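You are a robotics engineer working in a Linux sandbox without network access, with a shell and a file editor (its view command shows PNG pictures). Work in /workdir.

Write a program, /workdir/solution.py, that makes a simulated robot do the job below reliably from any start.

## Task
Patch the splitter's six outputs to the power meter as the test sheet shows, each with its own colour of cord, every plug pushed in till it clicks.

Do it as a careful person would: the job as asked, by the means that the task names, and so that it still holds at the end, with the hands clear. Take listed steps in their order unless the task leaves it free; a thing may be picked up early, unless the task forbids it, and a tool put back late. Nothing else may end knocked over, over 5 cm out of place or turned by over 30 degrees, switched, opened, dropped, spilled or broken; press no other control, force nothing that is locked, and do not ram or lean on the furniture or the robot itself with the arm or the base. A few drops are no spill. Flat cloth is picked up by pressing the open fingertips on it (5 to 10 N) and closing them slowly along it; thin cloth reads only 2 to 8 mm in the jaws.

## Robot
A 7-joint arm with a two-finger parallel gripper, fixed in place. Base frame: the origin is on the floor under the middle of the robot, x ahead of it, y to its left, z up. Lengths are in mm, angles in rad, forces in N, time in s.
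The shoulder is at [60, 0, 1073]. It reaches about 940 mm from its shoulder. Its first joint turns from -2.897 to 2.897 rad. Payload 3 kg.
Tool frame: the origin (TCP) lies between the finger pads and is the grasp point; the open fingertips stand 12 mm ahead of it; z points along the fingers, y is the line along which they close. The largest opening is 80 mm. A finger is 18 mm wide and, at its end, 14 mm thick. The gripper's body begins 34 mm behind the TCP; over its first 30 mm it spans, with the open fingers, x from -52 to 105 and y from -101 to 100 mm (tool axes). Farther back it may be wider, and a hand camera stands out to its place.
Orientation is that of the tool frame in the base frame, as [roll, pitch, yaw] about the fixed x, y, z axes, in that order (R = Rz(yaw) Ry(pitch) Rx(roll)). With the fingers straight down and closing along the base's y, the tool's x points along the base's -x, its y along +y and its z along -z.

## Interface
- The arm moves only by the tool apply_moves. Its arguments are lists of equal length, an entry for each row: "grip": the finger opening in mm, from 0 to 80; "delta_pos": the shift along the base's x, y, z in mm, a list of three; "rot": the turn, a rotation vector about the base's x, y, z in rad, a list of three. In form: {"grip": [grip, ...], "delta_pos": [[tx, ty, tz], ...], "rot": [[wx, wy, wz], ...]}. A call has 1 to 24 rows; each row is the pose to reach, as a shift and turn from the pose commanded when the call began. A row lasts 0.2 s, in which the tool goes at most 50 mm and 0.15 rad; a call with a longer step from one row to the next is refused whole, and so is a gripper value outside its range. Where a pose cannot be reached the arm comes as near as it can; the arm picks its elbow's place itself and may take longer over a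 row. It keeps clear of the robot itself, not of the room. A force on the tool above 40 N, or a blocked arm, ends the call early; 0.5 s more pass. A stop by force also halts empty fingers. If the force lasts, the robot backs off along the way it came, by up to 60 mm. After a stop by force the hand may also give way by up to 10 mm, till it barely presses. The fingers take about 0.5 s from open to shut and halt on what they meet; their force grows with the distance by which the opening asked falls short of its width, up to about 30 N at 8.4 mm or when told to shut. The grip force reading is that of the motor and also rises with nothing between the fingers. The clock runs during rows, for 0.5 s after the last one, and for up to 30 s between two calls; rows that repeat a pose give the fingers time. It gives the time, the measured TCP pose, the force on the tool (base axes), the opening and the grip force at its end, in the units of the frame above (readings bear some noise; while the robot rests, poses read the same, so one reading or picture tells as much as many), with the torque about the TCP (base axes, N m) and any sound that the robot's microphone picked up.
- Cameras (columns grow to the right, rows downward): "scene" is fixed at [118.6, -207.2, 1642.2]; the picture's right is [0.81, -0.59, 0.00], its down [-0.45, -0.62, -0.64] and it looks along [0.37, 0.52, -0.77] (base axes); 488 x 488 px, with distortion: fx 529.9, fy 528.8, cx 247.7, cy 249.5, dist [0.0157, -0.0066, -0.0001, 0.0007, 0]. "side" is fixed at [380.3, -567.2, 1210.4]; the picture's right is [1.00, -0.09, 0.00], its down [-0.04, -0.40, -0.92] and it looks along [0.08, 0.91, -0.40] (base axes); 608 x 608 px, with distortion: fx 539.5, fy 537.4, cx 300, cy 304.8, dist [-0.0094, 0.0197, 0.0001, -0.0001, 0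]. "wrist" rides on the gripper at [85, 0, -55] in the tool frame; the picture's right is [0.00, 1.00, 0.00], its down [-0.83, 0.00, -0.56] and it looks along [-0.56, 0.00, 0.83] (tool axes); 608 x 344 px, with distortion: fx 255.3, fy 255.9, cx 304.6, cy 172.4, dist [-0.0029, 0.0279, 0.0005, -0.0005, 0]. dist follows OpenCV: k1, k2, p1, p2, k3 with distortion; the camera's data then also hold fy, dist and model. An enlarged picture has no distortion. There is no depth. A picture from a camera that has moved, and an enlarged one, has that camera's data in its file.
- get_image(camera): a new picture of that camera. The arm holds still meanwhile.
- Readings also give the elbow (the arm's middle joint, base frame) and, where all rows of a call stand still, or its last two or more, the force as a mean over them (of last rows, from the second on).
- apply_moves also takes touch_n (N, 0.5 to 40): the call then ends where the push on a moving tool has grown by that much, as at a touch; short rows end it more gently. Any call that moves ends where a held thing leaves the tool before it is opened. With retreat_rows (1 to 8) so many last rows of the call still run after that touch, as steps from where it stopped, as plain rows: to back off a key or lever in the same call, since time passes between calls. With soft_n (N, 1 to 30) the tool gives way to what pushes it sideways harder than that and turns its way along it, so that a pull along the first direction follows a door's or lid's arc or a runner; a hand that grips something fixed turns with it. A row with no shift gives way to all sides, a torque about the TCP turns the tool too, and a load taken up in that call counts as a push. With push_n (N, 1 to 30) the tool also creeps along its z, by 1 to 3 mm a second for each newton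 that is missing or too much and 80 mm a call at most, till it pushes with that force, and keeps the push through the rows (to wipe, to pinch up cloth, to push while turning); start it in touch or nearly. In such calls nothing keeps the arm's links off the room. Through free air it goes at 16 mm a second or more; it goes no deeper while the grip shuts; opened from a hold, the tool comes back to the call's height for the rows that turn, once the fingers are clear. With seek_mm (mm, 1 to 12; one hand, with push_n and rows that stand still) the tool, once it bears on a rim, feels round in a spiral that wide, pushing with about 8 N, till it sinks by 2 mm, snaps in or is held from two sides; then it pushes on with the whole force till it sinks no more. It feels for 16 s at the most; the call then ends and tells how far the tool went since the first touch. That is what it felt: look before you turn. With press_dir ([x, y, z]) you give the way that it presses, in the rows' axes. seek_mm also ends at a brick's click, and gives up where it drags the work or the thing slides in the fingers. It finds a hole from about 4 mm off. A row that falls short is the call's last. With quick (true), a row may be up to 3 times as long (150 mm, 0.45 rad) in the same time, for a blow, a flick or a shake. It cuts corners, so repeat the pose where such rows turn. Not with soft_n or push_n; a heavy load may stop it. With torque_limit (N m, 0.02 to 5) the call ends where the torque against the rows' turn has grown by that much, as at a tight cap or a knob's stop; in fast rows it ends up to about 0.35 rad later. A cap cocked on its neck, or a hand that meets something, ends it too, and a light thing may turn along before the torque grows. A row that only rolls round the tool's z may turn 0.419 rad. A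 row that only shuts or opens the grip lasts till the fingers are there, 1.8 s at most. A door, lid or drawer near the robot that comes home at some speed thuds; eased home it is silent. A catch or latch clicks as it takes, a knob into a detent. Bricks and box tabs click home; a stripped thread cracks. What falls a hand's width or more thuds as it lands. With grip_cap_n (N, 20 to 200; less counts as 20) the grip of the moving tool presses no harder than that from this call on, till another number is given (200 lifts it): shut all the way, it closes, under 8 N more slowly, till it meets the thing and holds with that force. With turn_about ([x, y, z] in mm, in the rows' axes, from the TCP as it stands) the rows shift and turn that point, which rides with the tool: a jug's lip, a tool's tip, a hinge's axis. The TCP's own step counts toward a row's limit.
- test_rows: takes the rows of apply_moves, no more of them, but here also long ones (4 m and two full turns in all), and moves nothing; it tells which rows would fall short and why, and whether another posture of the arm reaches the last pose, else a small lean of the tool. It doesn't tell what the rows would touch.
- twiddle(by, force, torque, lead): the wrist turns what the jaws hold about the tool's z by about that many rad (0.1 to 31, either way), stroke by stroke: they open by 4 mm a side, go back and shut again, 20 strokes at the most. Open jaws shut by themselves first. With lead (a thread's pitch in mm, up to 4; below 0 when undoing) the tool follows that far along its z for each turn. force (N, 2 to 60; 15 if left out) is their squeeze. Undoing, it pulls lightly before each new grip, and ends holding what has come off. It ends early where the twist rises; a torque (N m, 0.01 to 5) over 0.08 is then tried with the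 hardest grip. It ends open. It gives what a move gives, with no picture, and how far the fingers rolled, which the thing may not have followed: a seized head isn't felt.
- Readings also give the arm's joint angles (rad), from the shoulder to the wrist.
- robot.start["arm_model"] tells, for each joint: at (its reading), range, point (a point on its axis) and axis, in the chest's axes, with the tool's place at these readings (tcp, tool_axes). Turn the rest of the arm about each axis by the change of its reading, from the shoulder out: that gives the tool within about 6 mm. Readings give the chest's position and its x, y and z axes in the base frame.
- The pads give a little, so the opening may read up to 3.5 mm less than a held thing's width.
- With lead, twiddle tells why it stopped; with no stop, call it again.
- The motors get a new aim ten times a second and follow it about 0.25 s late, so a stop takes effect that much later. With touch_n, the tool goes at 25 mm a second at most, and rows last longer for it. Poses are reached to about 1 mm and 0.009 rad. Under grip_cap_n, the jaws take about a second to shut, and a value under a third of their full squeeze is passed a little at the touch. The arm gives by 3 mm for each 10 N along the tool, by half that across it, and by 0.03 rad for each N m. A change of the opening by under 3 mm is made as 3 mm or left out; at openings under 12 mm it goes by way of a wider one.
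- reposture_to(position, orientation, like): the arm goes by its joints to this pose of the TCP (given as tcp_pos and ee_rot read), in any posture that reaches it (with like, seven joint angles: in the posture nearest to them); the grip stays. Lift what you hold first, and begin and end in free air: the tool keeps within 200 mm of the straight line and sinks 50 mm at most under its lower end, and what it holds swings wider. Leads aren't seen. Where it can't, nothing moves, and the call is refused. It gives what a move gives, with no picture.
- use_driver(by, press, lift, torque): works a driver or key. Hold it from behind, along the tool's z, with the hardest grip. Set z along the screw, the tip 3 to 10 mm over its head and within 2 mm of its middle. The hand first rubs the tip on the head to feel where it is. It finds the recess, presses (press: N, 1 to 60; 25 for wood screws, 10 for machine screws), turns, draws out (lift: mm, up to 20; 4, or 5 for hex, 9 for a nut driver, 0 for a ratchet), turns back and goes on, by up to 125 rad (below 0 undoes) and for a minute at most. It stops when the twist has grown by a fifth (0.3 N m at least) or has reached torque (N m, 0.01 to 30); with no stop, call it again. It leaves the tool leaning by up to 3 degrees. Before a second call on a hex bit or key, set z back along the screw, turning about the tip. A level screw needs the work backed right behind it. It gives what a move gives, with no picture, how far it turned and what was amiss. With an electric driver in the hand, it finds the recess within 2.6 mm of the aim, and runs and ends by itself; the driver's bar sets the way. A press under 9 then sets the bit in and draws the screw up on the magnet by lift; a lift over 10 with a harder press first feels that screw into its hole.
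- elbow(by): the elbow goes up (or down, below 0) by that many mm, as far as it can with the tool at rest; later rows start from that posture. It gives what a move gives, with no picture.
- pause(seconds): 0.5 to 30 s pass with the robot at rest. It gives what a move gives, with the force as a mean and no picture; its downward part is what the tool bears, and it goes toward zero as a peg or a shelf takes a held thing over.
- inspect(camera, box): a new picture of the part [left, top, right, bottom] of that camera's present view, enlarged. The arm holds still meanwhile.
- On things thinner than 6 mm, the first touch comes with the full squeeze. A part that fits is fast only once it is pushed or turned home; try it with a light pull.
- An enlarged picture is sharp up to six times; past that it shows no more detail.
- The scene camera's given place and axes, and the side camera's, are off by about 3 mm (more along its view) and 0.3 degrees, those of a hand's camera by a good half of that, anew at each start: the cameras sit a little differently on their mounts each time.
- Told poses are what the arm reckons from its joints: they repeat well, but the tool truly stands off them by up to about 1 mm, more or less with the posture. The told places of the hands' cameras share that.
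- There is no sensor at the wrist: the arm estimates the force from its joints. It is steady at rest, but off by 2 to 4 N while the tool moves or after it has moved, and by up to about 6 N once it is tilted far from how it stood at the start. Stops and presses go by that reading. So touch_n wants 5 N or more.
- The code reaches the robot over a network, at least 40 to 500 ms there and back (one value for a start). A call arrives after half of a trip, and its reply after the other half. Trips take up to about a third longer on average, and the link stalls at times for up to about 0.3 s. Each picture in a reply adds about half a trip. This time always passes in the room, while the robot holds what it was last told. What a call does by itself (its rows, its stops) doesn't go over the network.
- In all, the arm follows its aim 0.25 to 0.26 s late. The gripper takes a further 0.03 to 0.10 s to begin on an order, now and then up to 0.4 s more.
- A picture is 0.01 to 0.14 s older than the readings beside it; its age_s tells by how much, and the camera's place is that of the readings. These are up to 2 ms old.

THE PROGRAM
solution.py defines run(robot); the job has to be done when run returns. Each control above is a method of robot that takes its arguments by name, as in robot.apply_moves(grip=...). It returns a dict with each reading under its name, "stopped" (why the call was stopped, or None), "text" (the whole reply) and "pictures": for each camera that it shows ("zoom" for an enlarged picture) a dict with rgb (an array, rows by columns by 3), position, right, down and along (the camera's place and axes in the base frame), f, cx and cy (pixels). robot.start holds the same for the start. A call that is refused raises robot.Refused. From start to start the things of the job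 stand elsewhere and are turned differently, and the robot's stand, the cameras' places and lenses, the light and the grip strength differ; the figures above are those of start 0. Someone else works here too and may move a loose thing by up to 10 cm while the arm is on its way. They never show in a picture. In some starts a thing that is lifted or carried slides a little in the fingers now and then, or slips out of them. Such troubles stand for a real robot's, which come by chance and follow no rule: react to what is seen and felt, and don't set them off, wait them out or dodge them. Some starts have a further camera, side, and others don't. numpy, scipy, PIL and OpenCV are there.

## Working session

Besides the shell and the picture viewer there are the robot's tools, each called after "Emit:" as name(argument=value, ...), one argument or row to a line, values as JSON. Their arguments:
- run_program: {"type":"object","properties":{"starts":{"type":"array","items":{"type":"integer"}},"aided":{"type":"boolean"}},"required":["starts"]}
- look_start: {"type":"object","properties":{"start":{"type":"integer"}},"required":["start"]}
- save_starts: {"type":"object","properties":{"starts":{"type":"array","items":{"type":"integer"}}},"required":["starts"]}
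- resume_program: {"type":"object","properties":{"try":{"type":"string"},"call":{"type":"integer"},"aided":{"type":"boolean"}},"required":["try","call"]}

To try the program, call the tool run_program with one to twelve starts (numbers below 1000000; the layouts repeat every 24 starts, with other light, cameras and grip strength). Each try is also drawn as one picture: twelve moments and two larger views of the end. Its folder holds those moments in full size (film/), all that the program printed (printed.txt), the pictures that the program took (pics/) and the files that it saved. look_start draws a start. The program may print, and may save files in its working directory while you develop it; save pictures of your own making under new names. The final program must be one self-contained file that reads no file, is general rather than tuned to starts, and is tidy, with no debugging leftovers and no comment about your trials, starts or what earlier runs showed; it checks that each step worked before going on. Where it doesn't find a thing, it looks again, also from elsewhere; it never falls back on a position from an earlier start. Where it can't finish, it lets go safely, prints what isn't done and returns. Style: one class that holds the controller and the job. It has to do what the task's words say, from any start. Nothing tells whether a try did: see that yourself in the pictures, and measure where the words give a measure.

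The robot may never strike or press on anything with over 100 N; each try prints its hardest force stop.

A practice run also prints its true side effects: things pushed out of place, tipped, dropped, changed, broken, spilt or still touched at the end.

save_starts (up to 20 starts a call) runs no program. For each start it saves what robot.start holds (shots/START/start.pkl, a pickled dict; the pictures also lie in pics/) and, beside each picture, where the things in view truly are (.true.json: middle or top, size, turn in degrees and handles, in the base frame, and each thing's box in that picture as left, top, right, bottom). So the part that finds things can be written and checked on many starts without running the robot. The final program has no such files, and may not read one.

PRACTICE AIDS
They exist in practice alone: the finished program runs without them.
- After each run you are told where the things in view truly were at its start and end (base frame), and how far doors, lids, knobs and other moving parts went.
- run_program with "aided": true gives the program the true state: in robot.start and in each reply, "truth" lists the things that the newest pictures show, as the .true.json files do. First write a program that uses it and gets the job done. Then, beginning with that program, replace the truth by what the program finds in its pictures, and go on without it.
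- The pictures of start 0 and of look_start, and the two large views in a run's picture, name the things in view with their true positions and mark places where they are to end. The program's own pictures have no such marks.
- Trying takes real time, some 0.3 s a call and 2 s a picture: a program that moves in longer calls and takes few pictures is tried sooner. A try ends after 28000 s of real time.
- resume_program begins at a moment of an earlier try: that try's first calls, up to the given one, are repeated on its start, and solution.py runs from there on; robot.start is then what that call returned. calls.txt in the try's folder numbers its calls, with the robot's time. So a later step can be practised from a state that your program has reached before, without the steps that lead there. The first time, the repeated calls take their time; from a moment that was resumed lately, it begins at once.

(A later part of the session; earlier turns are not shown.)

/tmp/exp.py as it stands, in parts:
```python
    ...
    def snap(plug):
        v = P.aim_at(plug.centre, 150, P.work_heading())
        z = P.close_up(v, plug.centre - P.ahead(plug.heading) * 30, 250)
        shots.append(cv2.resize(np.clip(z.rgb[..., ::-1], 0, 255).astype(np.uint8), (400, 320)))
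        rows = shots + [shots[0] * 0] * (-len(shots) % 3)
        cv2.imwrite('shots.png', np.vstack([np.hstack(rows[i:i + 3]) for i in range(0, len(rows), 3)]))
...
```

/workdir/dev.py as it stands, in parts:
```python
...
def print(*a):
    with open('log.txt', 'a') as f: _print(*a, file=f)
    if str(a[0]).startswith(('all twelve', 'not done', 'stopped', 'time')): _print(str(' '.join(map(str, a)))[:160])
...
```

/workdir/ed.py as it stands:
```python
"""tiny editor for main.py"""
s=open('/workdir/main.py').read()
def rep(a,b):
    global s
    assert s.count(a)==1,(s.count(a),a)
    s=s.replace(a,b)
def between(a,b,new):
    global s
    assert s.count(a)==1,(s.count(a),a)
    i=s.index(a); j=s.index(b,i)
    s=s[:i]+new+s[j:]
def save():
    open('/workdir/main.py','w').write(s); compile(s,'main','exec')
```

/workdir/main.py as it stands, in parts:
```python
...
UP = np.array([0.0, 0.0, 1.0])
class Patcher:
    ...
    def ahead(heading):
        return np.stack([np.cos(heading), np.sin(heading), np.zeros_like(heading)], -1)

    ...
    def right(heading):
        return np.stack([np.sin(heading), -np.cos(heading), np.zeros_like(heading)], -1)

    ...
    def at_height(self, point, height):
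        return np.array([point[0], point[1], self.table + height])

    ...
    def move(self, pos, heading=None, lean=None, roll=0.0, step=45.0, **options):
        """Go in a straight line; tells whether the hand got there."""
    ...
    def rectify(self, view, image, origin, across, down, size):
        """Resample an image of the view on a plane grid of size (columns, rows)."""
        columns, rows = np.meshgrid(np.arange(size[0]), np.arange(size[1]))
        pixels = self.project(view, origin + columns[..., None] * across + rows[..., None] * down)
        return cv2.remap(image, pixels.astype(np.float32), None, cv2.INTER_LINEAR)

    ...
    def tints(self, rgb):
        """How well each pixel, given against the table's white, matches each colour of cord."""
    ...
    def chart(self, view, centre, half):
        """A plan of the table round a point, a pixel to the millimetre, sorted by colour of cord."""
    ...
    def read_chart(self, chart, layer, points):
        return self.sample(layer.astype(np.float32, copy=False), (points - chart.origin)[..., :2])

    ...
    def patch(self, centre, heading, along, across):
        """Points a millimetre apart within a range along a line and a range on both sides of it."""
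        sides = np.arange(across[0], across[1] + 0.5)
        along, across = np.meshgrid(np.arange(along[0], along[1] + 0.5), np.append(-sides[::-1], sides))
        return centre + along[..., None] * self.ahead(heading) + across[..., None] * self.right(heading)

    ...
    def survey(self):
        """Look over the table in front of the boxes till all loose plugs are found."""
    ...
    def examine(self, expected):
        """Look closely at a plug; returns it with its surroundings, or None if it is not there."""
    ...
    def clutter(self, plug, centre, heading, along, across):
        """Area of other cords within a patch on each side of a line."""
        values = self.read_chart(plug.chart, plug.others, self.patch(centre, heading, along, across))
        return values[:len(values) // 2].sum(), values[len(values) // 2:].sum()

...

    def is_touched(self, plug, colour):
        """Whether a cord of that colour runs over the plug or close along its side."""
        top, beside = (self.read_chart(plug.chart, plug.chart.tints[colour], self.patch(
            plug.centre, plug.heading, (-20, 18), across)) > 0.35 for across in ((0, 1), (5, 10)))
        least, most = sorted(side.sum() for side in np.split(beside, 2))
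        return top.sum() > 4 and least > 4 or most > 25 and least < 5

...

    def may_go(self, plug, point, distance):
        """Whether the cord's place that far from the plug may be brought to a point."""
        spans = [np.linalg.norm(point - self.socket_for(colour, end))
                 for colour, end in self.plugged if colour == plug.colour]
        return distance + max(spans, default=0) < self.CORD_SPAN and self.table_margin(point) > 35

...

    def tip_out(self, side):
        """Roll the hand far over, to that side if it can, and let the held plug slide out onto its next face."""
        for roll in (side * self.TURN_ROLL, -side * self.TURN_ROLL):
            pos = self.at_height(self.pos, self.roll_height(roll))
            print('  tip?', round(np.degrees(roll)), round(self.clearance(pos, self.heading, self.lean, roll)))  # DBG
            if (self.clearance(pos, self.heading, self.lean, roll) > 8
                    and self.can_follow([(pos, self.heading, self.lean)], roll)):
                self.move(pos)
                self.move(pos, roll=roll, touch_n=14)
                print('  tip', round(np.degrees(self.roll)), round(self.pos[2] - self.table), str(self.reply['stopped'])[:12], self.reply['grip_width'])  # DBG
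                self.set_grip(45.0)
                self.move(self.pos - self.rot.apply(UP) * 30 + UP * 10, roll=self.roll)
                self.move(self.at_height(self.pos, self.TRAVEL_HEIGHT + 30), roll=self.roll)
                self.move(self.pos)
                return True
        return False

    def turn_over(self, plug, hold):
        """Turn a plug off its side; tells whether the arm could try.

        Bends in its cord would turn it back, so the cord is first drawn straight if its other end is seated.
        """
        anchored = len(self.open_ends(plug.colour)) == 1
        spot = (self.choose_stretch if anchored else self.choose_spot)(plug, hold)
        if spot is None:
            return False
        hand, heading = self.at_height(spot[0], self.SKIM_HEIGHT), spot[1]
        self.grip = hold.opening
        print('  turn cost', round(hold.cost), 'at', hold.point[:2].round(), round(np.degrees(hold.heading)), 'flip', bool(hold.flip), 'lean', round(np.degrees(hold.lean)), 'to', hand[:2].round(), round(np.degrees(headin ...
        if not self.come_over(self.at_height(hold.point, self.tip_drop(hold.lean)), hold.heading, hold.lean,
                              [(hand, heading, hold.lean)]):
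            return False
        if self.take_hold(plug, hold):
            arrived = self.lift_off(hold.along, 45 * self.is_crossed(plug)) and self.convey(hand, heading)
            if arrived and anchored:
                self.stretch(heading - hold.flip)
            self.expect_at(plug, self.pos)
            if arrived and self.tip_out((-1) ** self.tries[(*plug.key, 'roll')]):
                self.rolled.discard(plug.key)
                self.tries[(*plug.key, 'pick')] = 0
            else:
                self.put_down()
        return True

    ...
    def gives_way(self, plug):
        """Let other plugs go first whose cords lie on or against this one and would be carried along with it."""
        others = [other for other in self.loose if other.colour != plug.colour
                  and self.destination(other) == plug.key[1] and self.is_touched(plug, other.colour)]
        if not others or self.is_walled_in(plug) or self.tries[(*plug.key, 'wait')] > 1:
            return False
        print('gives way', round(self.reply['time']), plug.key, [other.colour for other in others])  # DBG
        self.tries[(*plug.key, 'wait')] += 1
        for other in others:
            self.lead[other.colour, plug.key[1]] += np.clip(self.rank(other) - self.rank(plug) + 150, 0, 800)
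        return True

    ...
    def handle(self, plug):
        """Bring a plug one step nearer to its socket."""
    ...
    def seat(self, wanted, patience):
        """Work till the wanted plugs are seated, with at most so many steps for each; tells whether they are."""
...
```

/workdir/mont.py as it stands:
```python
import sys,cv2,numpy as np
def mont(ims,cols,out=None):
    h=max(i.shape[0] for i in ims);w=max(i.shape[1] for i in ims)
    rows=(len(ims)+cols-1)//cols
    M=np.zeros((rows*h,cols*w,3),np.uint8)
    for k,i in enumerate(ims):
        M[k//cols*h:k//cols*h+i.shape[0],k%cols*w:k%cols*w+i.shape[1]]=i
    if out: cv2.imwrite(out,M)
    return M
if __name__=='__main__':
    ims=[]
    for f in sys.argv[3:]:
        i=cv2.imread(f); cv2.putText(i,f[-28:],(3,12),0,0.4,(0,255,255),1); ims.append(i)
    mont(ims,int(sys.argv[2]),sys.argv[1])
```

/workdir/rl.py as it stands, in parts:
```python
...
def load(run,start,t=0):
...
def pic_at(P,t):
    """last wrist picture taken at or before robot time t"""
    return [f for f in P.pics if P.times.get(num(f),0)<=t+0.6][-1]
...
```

View /workdir/v/a.png

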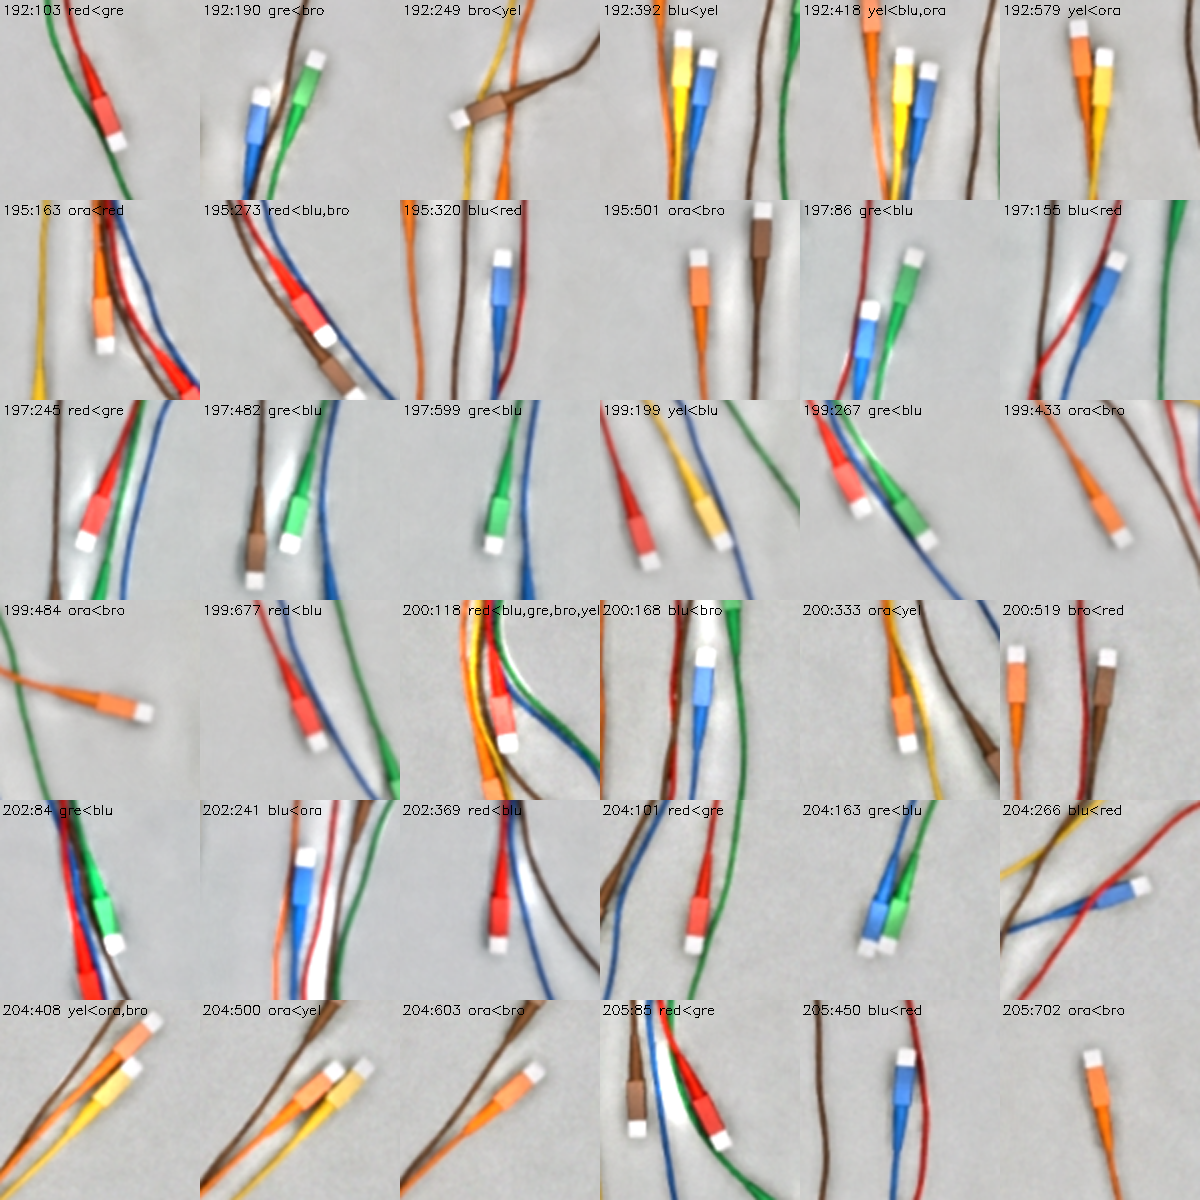

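```bash
cd /workdir && cat > _a.py <<'E'
import rl,off,re,glob,cv2,numpy as np,sys
from types import SimpleNamespace as NS
from mont import mont
ims=[]
for t in (755,782):
    P=rl.load('074',201,t); v=off.see(P,rl.pic_at(P,t)); c=np.array([516,279,P.table+4.]); h=np.radians(-30)
    R,A=P.right(h),P.ahead(h); S=6
    im=P.rectify(v,v.rgb,c-A*90-R*20,A/S,R/S,(130*S,40*S))
    ims.append(np.ascontiguousarray(np.clip(im[...,::-1]*1.2,0,255).astype(np.uint8)))
mont(ims,1,'v/a.png')
E
python3 _a.py; awk '/^782 handle/,/^829 handle/' runs/074_start201/log.txt | cut -c1-200
```

```text
782 handle brown 1 [516.  279.1] -30 0.98 tries 1 direct True crossed False cord 400 {'body': 40, 'cord': 65, 'pick': 0}
      @ 797 None stopped in row 12: the force on the tool changed by as much as was ask [-2.0, -2.0, 1.0]
  pick deep -0.1 7.9 table 739.6 
  refit [-0.2  0.2  0. ] -0.0 18.4 aside 0.3 z 792.7 level 792.9
     press -5.6 6.3
     press -5.1 8.4
     press -2.5 8.4
      @ 821 snap None [-8.0, -7.0, 2.0]
     press -0.8 8.4
  insert 1 lateral -0.4 z 0.0
the brown plug at channel B clicked in
829 handle green 1 [473.1 335.9] -12 0.99 tries 8 direct False crossed False cord 370 {'drag': 112, 'body': 103, 'cord': 33, 'rake': 71}
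```

View /workdir/v/a.png

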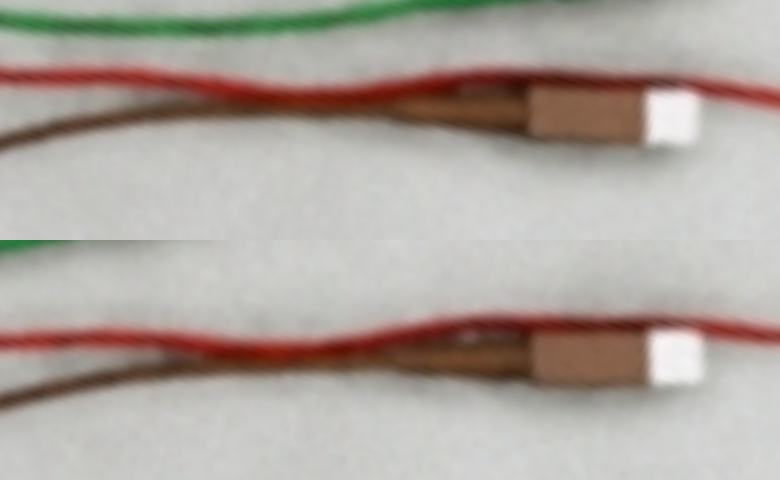

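```bash
cd /workdir && cat > /tmp/e5.py <<'E'
from ed import *
between('''    def is_touched(self, plug, colour):''','''    def may_go(''','''    def stain(self, plug, colour, along, across):
        """Area of a colour within a patch on each side of a plug's axis."""
        values = self.read_chart(plug.chart, plug.chart.tints[colour], self.patch(plug.centre, plug.heading, along, across))
        return [(side > 0.35).sum() for side in np.split(values, 2)]

    def is_covered(self, plug, colour):
        """Whether a cord of that colour runs over the plug."""
        return min(self.stain(plug, colour, (-24, 18), (0, 1)) + self.stain(plug, colour, (-30, 24), (7, 10))) > 2

    def is_crowded(self, plug):
        """Whether fingertips that slide along the table would catch another cord along with the plug."""
        return (sum(self.clutter(plug, plug.centre, plug.heading, (-10, 8), (8, 25))) > 6 or any(
            sum(self.stain(plug, colour, (-16, 26), (5, 8))) > 15 for colour in self.sheet if colour != plug.colour))

''')
rep('''self.is_touched(plug, other.colour)]''','''self.is_covered(plug, other.colour)]''')
rep('''whose cords lie on or against this one and''','''whose cords lie on this one and''')
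save()
E
PYTHONPATH=/workdir python3 /tmp/e5.py; cat > _a.py <<'E'
import rl,off,re,glob,cv2,numpy as np,sys
from types import SimpleNamespace as NS
from mont import mont
ims=[];n=0;new=0;newc={}
for d in sorted(glob.glob('runs/07[34]_start*')):
    run,s=d[5:8],int(d.split('start')[1])
    L=open(d+'/log.txt').read().split('\n')
    for i,l in enumerate(L):
        m=re.match(r'(\d+) handle (\w+) (\d) \[\s*(\S+)\s+(\S+?)\s*\] (\S+) \S+ tries \d+ direct',l)
        if not m: continue
        t=int(m[1]); P=rl.load(run,s,t); v=off.see(P,rl.pic_at(P,t)); c=np.array([float(m[4]),float(m[5]),P.table+4]); n+=1
        ch=P.chart(v,c,70); plug=NS(colour=m[2],centre=c,heading=np.radians(float(m[6])),chart=ch)
        hit=[k for k in P.sheet if k!=m[2] and P.is_covered(plug,k)]
        if any('pick deep' in x for x in L[i+1:i+3]):
            cr=[k for k in P.sheet if k!=m[2] and sum(P.stain(plug,k,(-16,26),(5,8)))>15]
            if cr: print(s,t,m[2],cr,end='; ')
        if hit:
            im=cv2.resize(np.clip(ch.rgb[20:120,20:120,::-1]*200,0,255).astype(np.uint8),(200,200),interpolation=cv2.INTER_CUBIC)
            cv2.putText(im,f'{s}:{t} {m[2][:3]}<'+','.join(k[:3] for k in hit),(2,14),0,0.45,(0,0,0),1); ims.append(im)
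print(n,len(ims)); mont(ims[:30],6,'v/a.png')
E
time python3 _a.py
```

```text
192 679 orange ['brown']; 195 568 orange ['brown']; 197 435 orange ['brown']; 197 753 orange ['brown']; 199 433 orange ['brown']; 199 484 orange ['brown']; 199 907 orange ['brown']; 200 568 orange ['brown']; 202 162 orange ['brown']; 204 315 orange ['brown']; 205 398 orange ['brown']; 205 702 orange ['brown']; 206 881 orange ['brown']; 207 400 orange ['brown']; 207 609 orange ['brown']; 209 399 orange ['brown']; 193 288 orange ['brown']; 193 571 orange ['brown']; 194 923 orange ['brown']; 194 1105 orange ['brown']; 196 49 orange ['brown']; 196 651 orange ['brown']; 198 409 orange ['brown']; 198 759 orange ['brown']; 201 782 brown ['red']; 203 446 orange ['brown']; 203 496 orange ['brown']; 210 1664 orange ['brown']; 211 836 orange ['brown']; 211 931 orange ['brown']; 212 41 orange ['brown']; 214 1078 orange ['brown']; 230 532 orange ['brown']; 553 7
real	0m50.476s
user	0m49.383s
sys	0m1.155s
```

View /workdir/v/a.png

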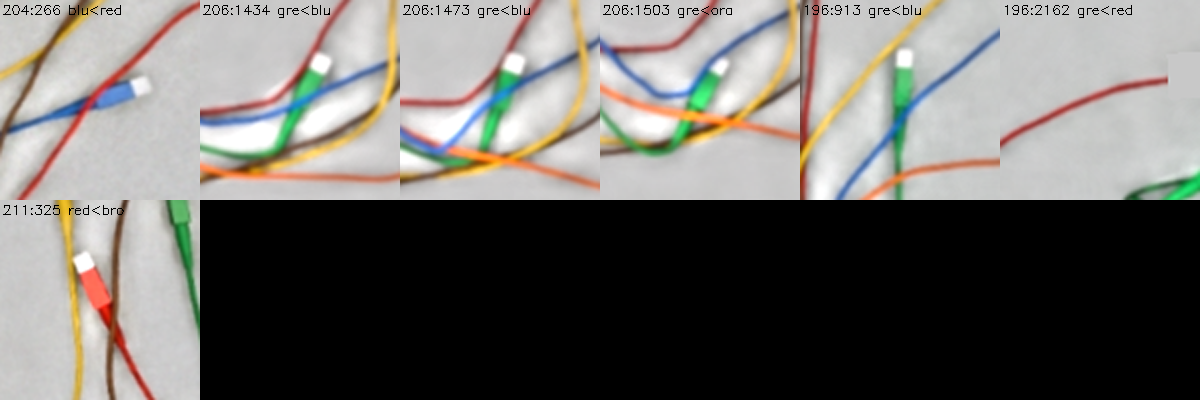

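```bash
cd /workdir && cat > x1.txt <<'E'
P.widths = [8.0]
P.survey()
P.seat({('green', 0)}, 6)
plug = [p for p in P.loose if p.colour == 'green'][0]
for k in range(9):
    plug = P.examine(plug)
    if plug is None: break
    snap(plug)
    P.rolled.add(plug.key); P.tries[('green', 1, 'roll')] = k % 2
    P.handle(plug)
E
cat xlib.txt x1.txt > /tmp/body.txt && python3 mkexp.py 074 196 336 /tmp/body.txt
```

```text
call 172
```

Emit:
resume_program(
  try="074_start196",
  call=172,
)

```text
start 196: the program ran to its end; ended at 928 s after 285 calls; force stops 0; side effects: none; picture: runs/080_start196/film.png
truly, at the start (base frame, mm): blue patch cord middle [430.0, 370.0, 742.0]; blue plug middle [417.0, 668.0, 744.0], turned 2.0 degrees; blue plug middle [442.0, 72.0, 744.0], turned -178.0 degrees; orange patch cord middle [328.0, 275.0, 742.0]; orange plug middle [313.0, 573.0, 744.0], turned 3.0 degrees; orange plug middle [344.0, -23.0, 744.0], turned -177.0 degrees; green patch cord middle [559.0, 355.0, 742.0]; green plug middle [602.0, 650.0, 744.0], turned -8.0 degrees; green plug middle [514.0, 60.0, 744.0], turned 173.0 degrees; brown patch cord middle [401.0, 265.0, 742.0]; brown plug middle [360.0, 560.0, 744.0], turned 8.0 degrees; brown plug middle [441.0, -31.0, 744.0], turned -172.0 degrees; red patch cord middle [518.0, 209.0, 742.0]; red plug middle [480.0, 505.0, 744.0], turned 8.0 degrees; red plug middle [563.0, -86.0, 744.0], turned -172.0 degrees; yellow patch cord middle [352.0, 395.0, 742.0]
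truly, at the end (base frame, mm): blue patch cord middle [368.0, 382.0, 742.0]; blue plug middle [415.0, 665.0, 744.0], turned -22.0 degrees; blue plug middle [417.0, 94.0, 744.0], turned -169.0 degrees; orange patch cord middle [446.0, 346.0, 749.0]; orange plug middle [577.0, 505.0, 782.0], turned -91.0 degrees; orange plug middle [347.0, 121.0, 745.0], turned 136.0 degrees; green patch cord middle [462.0, 216.0, 749.0]; green plug middle [576.0, 466.0, 782.0], turned -88.0 degrees; green plug middle [381.0, -60.0, 744.0], turned 152.0 degrees; brown patch cord middle [369.0, 266.0, 742.0]; brown plug middle [355.0, 555.0, 744.0], turned -21.0 degrees; brown plug middle [440.0, -24.0, 744.0], turned -167.0 degrees; red patch cord middle [442.0, 235.0, 748.0]; red plug middle [573.0, 391.0, 782.0], turned -92.0 degrees; red plug middle [526.0, -17.0, 744.0], turned -152.0 degrees; yellow patch cord middle [339.0, 395.0, 742.0]
```

```bash
cd /workdir; grep -v "press\|wiggle\|seated\|changed by\|refit" runs/080_*/log.txt | cut -c1-170 | tail -n +6
```

```text
the green plug at output 3 clicked in
402 handle green 1 [447.6 254.6] -71 0.99 tries 0 direct True crossed False cord 400 {'pick': 150, 'cord': 118, 'roll': -260, 'body': 40}
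  turn cost -260 at [449. 252.] -71 flip False lean 27 to [372. -21.] -110 True
  height 4.3
  width 7.3
  taut 0.9 stopped in r [ 3.   4.  -1.9]
  tip? 65 167
  tip 65 94 None 7.0
      short [1. 0. 1.] 0.227 [1.53, 0.37, -1.28, 2.57, 2.86, -0.57, -0.67] 
      short [10. -5.  3.] 0.459 [2.77, 0.08, -2.78, 2.62, 2.88, -0.41, -1.62] 
      short [ 34. -13.   4.] 1.396 [2.78, 0.07, -2.79, 2.62, 2.88, -0.4, -1.64] 
      short [  7. 281.  93.] 0.115 [2.82, 0.08, -2.57, 2.57, 2.86, -0.53, -1.38] 
475 handle green 1 [389.6 -64. ] -113 0.98 tries 1 direct True crossed False cord 400 {'pick': 150, 'cord': 118, 'roll': -214, 'body': 40}
  turn cost -214 at [388. -67.] -113 flip False lean 27 to [372. -21.] -110 True
  height 3.7
  width 8.1
  taut -0.1 stopped in r [ 2.5  4.2 -2.8]
  tip? -65 25
  tip -65 93 None 7.8
530 handle green 1 [341.7 -45.9] -117 0.99 tries 2 direct True crossed False cord 400 {'pick': 150, 'cord': 118, 'roll': -260, 'body': 40}
  turn cost -260 at [340. -49.] -117 flip False lean 27 to [372. -21.] -110 True
  height 3.7
  width 8.1
  taut 0.8 stopped in r [ 3.7  4.6 -1.3]
  tip? 65 166
  tip 65 92 None 8.1
      short [0. 0. 1.] 0.232 [-1.62, -0.38, 1.88, 2.58, 2.84, -0.57, -0.65] 
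      short [23. -6. -1.] 0.93 [1.56, -0.24, -1.68, 2.48, 2.84, -0.57, -2.18] 
      short [21. -5. -1.] 0.896 [1.56, -0.23, -1.69, 2.48, 2.86, -0.56, -2.25] 
      short [ -2. 327. 102.] 0.105 [1.49, -0.2, -1.52, 2.5, 2.88, -0.57, -2.16] 
595 handle green 1 [383.2 -54.8] -122 0.98 tries 3 direct True crossed False cord 400 {'pick': 150, 'cord': 118, 'roll': -213, 'body': 40}
  turn cost -213 at [382. -57.] -122 flip False lean 8 to [372. -21.] -110 True
  height 3.9
  width 7.8
  taut 3.0 stopped in r [ 2.8  4.1 -1.3]
  tip? -65 102
  tip -65 89 None 7.8
649 handle green 1 [342.3 -47.1] -117 0.98 tries 4 direct True crossed False cord 400 {'pick': 150, 'cord': 118, 'roll': -260, 'body': 40}
  turn cost -260 at [341. -50.] -117 flip False lean 27 to [372. -21.] -110 True
  height 4.3
  width 8.1
  taut 0.4 stopped in r [ 4.1  5.1 -2.7]
  tip? 65 167
  tip 65 93 None 7.8
      short [ 0. -0.  0.] 0.237 [-1.6, -0.37, 1.85, 2.58, 2.85, -0.57, -0.65] 
      short [23. -7. -1.] 0.934 [1.56, -0.24, -1.68, 2.48, 2.84, -0.58, -2.17] 
      short [21. -6. -2.] 0.898 [1.56, -0.23, -1.69, 2.48, 2.86, -0.57, -2.24] 
      short [ -1. 328. 101.] 0.108 [1.47, -0.2, -1.5, 2.51, 2.88, -0.57, -2.16] 
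712 handle green 1 [383.  -63.5] -110 0.99 tries 5 direct True crossed False cord 400 {'pick': 150, 'cord': 118, 'roll': -229, 'body': 40}
  turn cost -229 at [382. -66.] -110 flip False lean 27 to [372. -21.] -110 True
  height 4.0
  width 8.1
  taut -0.8 stopped in r [ 3.6  4.2 -1.4]
  tip? -65 27
  tip -65 92 None 7.8
768 handle green 1 [340.2 -46.1] -119 0.99 tries 6 direct True crossed False cord 400 {'pick': 150, 'cord': 118, 'roll': -260, 'body': 40}
  turn cost -260 at [339. -49.] -119 flip False lean 27 to [372. -21.] -110 True
  height 4.7
  width 7.8
  taut 0.3 stopped in r [ 2.   4.6 -1.9]
  tip? 65 168
  tip 65 93 None 7.8
      short [0. 1. 1.] 0.23 [-1.61, -0.38, 1.87, 2.57, 2.85, -0.57, -0.66] 
      short [24. -8.  0.] 0.929 [1.55, -0.24, -1.68, 2.49, 2.86, -0.57, -2.21] 
      short [22. -7. -0.] 0.894 [1.56, -0.25, -1.68, 2.49, 2.84, -0.57, -2.22] 
      short [  1. 327. 103.] 0.111 [1.48, -0.2, -1.52, 2.51, 2.88, -0.56, -2.17] 
830 handle green 1 [387.  -57.1] -119 0.98 tries 7 direct True crossed False cord 400 {'pick': 150, 'cord': 118, 'roll': -213, 'body': 40}
  turn cost -213 at [386. -60.] -119 flip False lean 8 to [372. -21.] -110 True
  height 3.9
  width 7.8
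  taut 1.0 stopped in r [ 2.2  3.3 -0.9]
  tip? -65 97
  tip -65 90 None 7.8
883 handle green 1 [342.8 -47.4] -118 0.99 tries 8 direct True crossed False cord 400 {'pick': 150, 'cord': 118, 'roll': -260, 'body': 40}
  turn cost -260 at [341. -50.] -118 flip False lean 27 to [372. -21.] -110 True
  height 4.4
  width 7.8
  taut 0.7 stopped in r [ 4.3  4.6 -2.9]
  tip? 65 167
  tip 65 93 None 7.8
      short [1. 0. 1.] 0.237 [-1.6, -0.37, 1.86, 2.58, 2.85, -0.57, -0.65] 
```

View /workdir/runs/080_start196/shots.png

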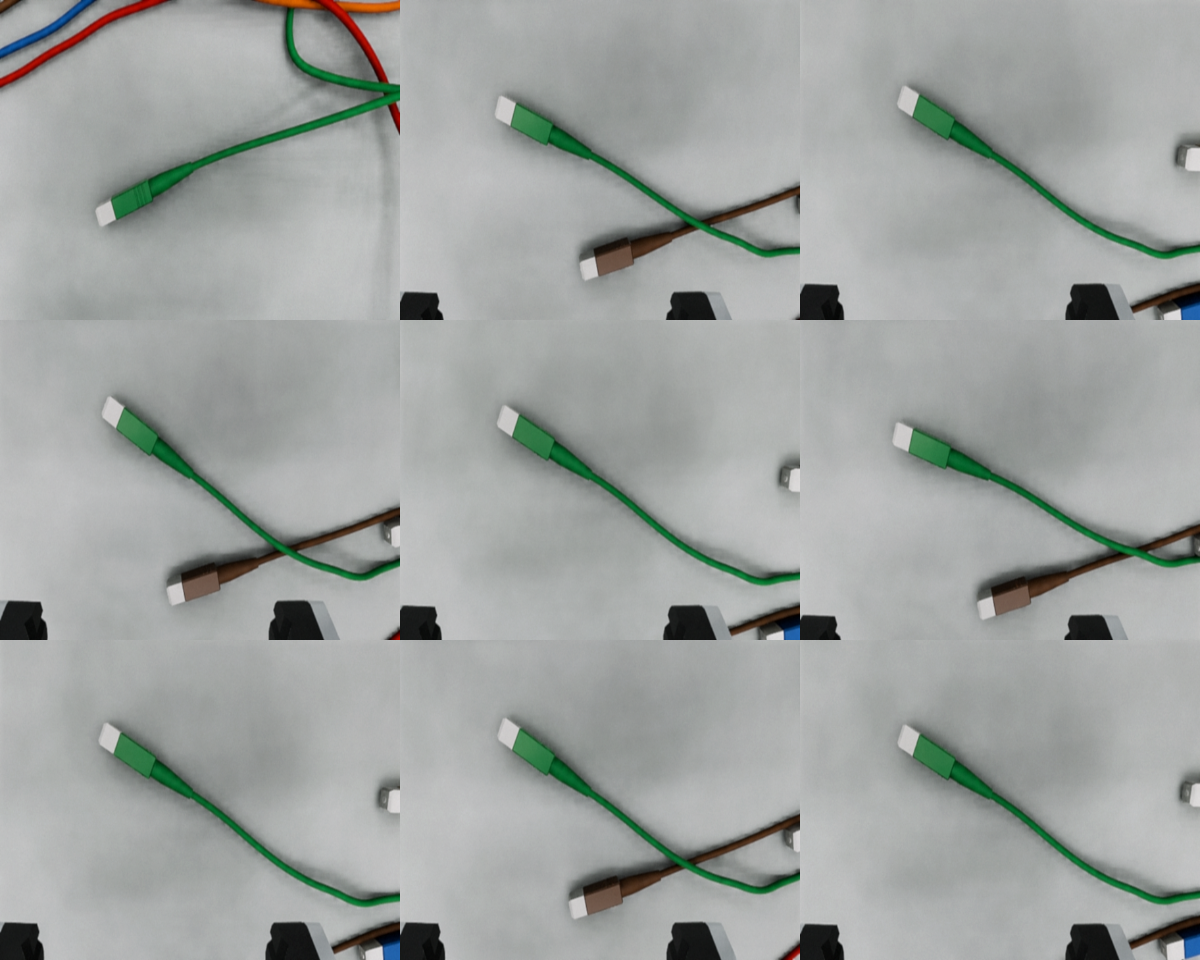

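```bash
cd /workdir && cat > /tmp/e6.py <<'E'
from ed import *
rep('''    def tip_out(self, side):
        """Roll the hand far over, to that side if it can, and let the held plug slide out onto its next face."""
''','''    def tip_out(self, outward):
        """Roll the hand far over, away from the robot or toward it, and let the held plug slide out of it."""
        side = np.copysign(1, self.right(self.heading) @ (self.pos - self.SHOULDER)) * (1 if outward else -1)
''')
rep('''                self.move(self.at_height(self.pos, self.TRAVEL_HEIGHT + 30), roll=self.roll)
                self.move(self.pos)
''','''                self.move(self.pos + UP * 30)
''')
rep('''self.tip_out((-1) ** self.tries[(*plug.key, 'roll')])''','''self.tip_out(self.tries[(*plug.key, 'roll')] % 2 == 0)''')
save()
E
PYTHONPATH=/workdir python3 /tmp/e6.py; python3 mkexp.py 074 196 1056 xall.txt
```

```text
call 506
```

Emit:
resume_program(
  try="074_start196",
  call=506,
)

```text
start 196: the program ran to its end; ended at 1425 s after 164 calls; force stops 0; side effects: none; picture: runs/081_start196/film.png
truly, at the start (base frame, mm): blue patch cord middle [430.0, 370.0, 742.0]; blue plug middle [417.0, 668.0, 744.0], turned 2.0 degrees; blue plug middle [442.0, 72.0, 744.0], turned -178.0 degrees; orange patch cord middle [328.0, 275.0, 742.0]; orange plug middle [313.0, 573.0, 744.0], turned 3.0 degrees; orange plug middle [344.0, -23.0, 744.0], turned -177.0 degrees; green patch cord middle [559.0, 355.0, 742.0]; green plug middle [602.0, 650.0, 744.0], turned -8.0 degrees; green plug middle [514.0, 60.0, 744.0], turned 173.0 degrees; brown patch cord middle [401.0, 265.0, 742.0]; brown plug middle [360.0, 560.0, 744.0], turned 8.0 degrees; brown plug middle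 [441.0, -31.0, 744.0], turned -172.0 degrees; red patch cord middle [518.0, 209.0, 742.0]; red plug middle [480.0, 505.0, 744.0], turned 8.0 degrees; red plug middle [563.0, -86.0, 744.0], turned -172.0 degrees; yellow patch cord middle [352.0, 395.0, 742.0]
truly, at the end (base frame, mm): blue patch cord middle [440.0, 375.0, 757.0]; blue plug middle [580.0, 545.0, 783.0], turned -92.0 degrees; blue plug middle [559.0, 189.0, 782.0], turned -94.0 degrees; orange patch cord middle [432.0, 405.0, 752.0]; orange plug middle [579.0, 507.0, 782.0], turned -93.0 degrees; orange plug middle [562.0, 264.0, 782.0], turned -93.0 degrees; green patch cord middle [458.0, 249.0, 759.0]; green plug middle [578.0, 468.0, 782.0], turned -91.0 degrees; green plug middle [555.0, 112.0, 782.0], turned 87.0 degrees; brown patch cord middle [429.0, 295.0, 756.0]; brown plug middle [576.0, 431.0, 782.0], turned -92.0 degrees; brown plug middle [561.0, 226.0, 782.0], turned -92.0 degrees; red patch cord middle [442.0, 218.0, 754.0]; red plug middle [574.0, 393.0, 782.0], turned -93.0 degrees; red plug middle [554.0, 74.0, 782.0], turned -93.0 degrees; yellow patch cord middle [418.0, 277.0, 754.0]
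[]
```

```bash
cd /workdir; grep -v "press\|wiggle\|seated\|changed by\|refit" runs/081_*/log.txt | cut -c1-170
```

```text
survey 1064 missing 0 [('brown', 428, -20, -88, 0.95, 160), ('blue', 411, 663, 66, 0.97, 156), ('yellow', 337, 609, 93, 0.98, 82), ('green', 395, 417, 94, 0.97, 136)]
1068 handle green 1 [394.5 417.3] 93 0.98 tries 0 direct True crossed False cord 135 {'pick': 0, 'cord': 154, 'body': 40}
  pick high 3.8 7.3 table 738.7 
1092 handle green 1 [394.5 416.3] 91 0.98 tries 1 direct True crossed False cord 130 {'pick': 187, 'cord': 151, 'roll': -260, 'body': 40}
  turn cost -260 at [394. 419.] 91 flip False lean 27 to [371. -21.] -110 True
  height 3.6
  width 7.6
      short [ -10. -161.   -8.] 1.344 [-1.32, 1.72, 1.31, 2.89, -2.27, 1.89, 2.07] 
      short [ 0. -0. 46.] 0.009 [-1.31, 1.72, 1.4, 2.9, -2.18, 1.93, 2.07] 
      short [-0.  0. 46.] 0.008 [-1.3, 1.72, 1.4, 2.9, -2.18, 1.94, 2.07] 
      short [ 37. -10.  76.] 1.029 [-1.3, 1.72, 1.4, 2.9, -2.18, 1.94, 2.07] 
      short [ 37. -10.  76.] 1.029 [-1.3, 1.72, 1.4, 2.9, -2.18, 1.94, 2.07] 
      short [ 0.  0. 46.] 0.008 [-1.3, 1.72, 1.4, 2.9, -2.18, 1.94, 2.07] 
      short [-13. 160. 186.] 0.008 [-1.3, 1.72, 1.4, 2.9, -2.18, 1.94, 2.07] 
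1144 handle green 1 [361.3 152.8] -45 0.98 tries 2 direct True crossed False cord 400 {'pick': 189, 'cord': 132, 'roll': -229, 'body': 40}
  turn cost -229 at [363. 151.] -45 flip False lean 27 to [371. -21.] -110 True
  height 4.0
  width 8.1
  taut 0.1 stopped in r [ 2.4  5.1 -2.5]
  tip? 65 167
  tip 65 94 None 7.8
      short [1. 1. 4.] 0.135 [-1.96, -0.39, 2.2, 2.53, 2.85, -0.57, -0.68] 
      short [11. -4.  6.] 0.415 [-2.17, -0.02, 2.16, 2.59, 2.87, -0.42, -1.65] 
      short [ 36. -11.  20.] 1.34 [-2.17, -0.02, 2.16, 2.59, 2.86, -0.42, -1.66] 
      short [  9. 268.  99.] 0.069 [-1.95, 0.04, 2.27, 2.55, 2.78, -0.57, -1.28] 
1209 handle green 1 [378.9 -61.5] -106 0.98 tries 3 direct True crossed False cord 400 {'pick': 0, 'cord': 118, 'body': 40}
  pick deep 1.3 8.1 table 739.1 
      @ 1251 snap None [-12.0, -1.0, 0.0]
  insert 1 lateral 0.1 z -0.7
the green plug at channel E clicked in
1260 handle brown 1 [426.  -19.3] -75 0.97 tries 0 direct True crossed False cord 335 {'pick': 0, 'cord': 123, 'body': 40}
  pick deep 1.0 8.1 table 739.4 
      @ 1303 snap None [-11.0, -4.0, 2.0]
  insert 1 lateral -0.2 z -0.5
the brown plug at channel B clicked in
1312 handle yellow 0 [337.5 606.3] 91 0.97 tries 0 direct True crossed False cord 400 {'pick': 0, 'cord': 118, 'body': 40}
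  pick deep 0.5 8.1 table 739.6 
      @ 1356 snap None [-12.0, -2.0, 1.0]
  insert 1 lateral 0.1 z -0.7
the yellow plug at output 6 clicked in
1364 handle blue 0 [411.3 661.2] 65 0.99 tries 0 direct True crossed False cord 400 {'pick': 0, 'cord': 118, 'body': 40}
  pick deep 0.3 7.8 table 739.6 
      @ 1414 snap None [-14.0, -3.0, 2.0]
  insert 1 lateral -1.9 z 0.9
the blue plug at output 1 clicked in
remeasured [592.5 448.7 781.4] -2.7 10.4 moved 37.9
remeasured [574.1 168.1 780.9] -2.7 9.2 moved 0.4
check 0 []
```

```bash
cd /workdir && cp main.py main_v7.py && sed -i 's/^|/|/; s/R-3/R-3/' L && CAP=2400 python3 dev.py && python3 -c "import ast;ast.parse(open('solution.py').read())"
```

```text
(no output)
```

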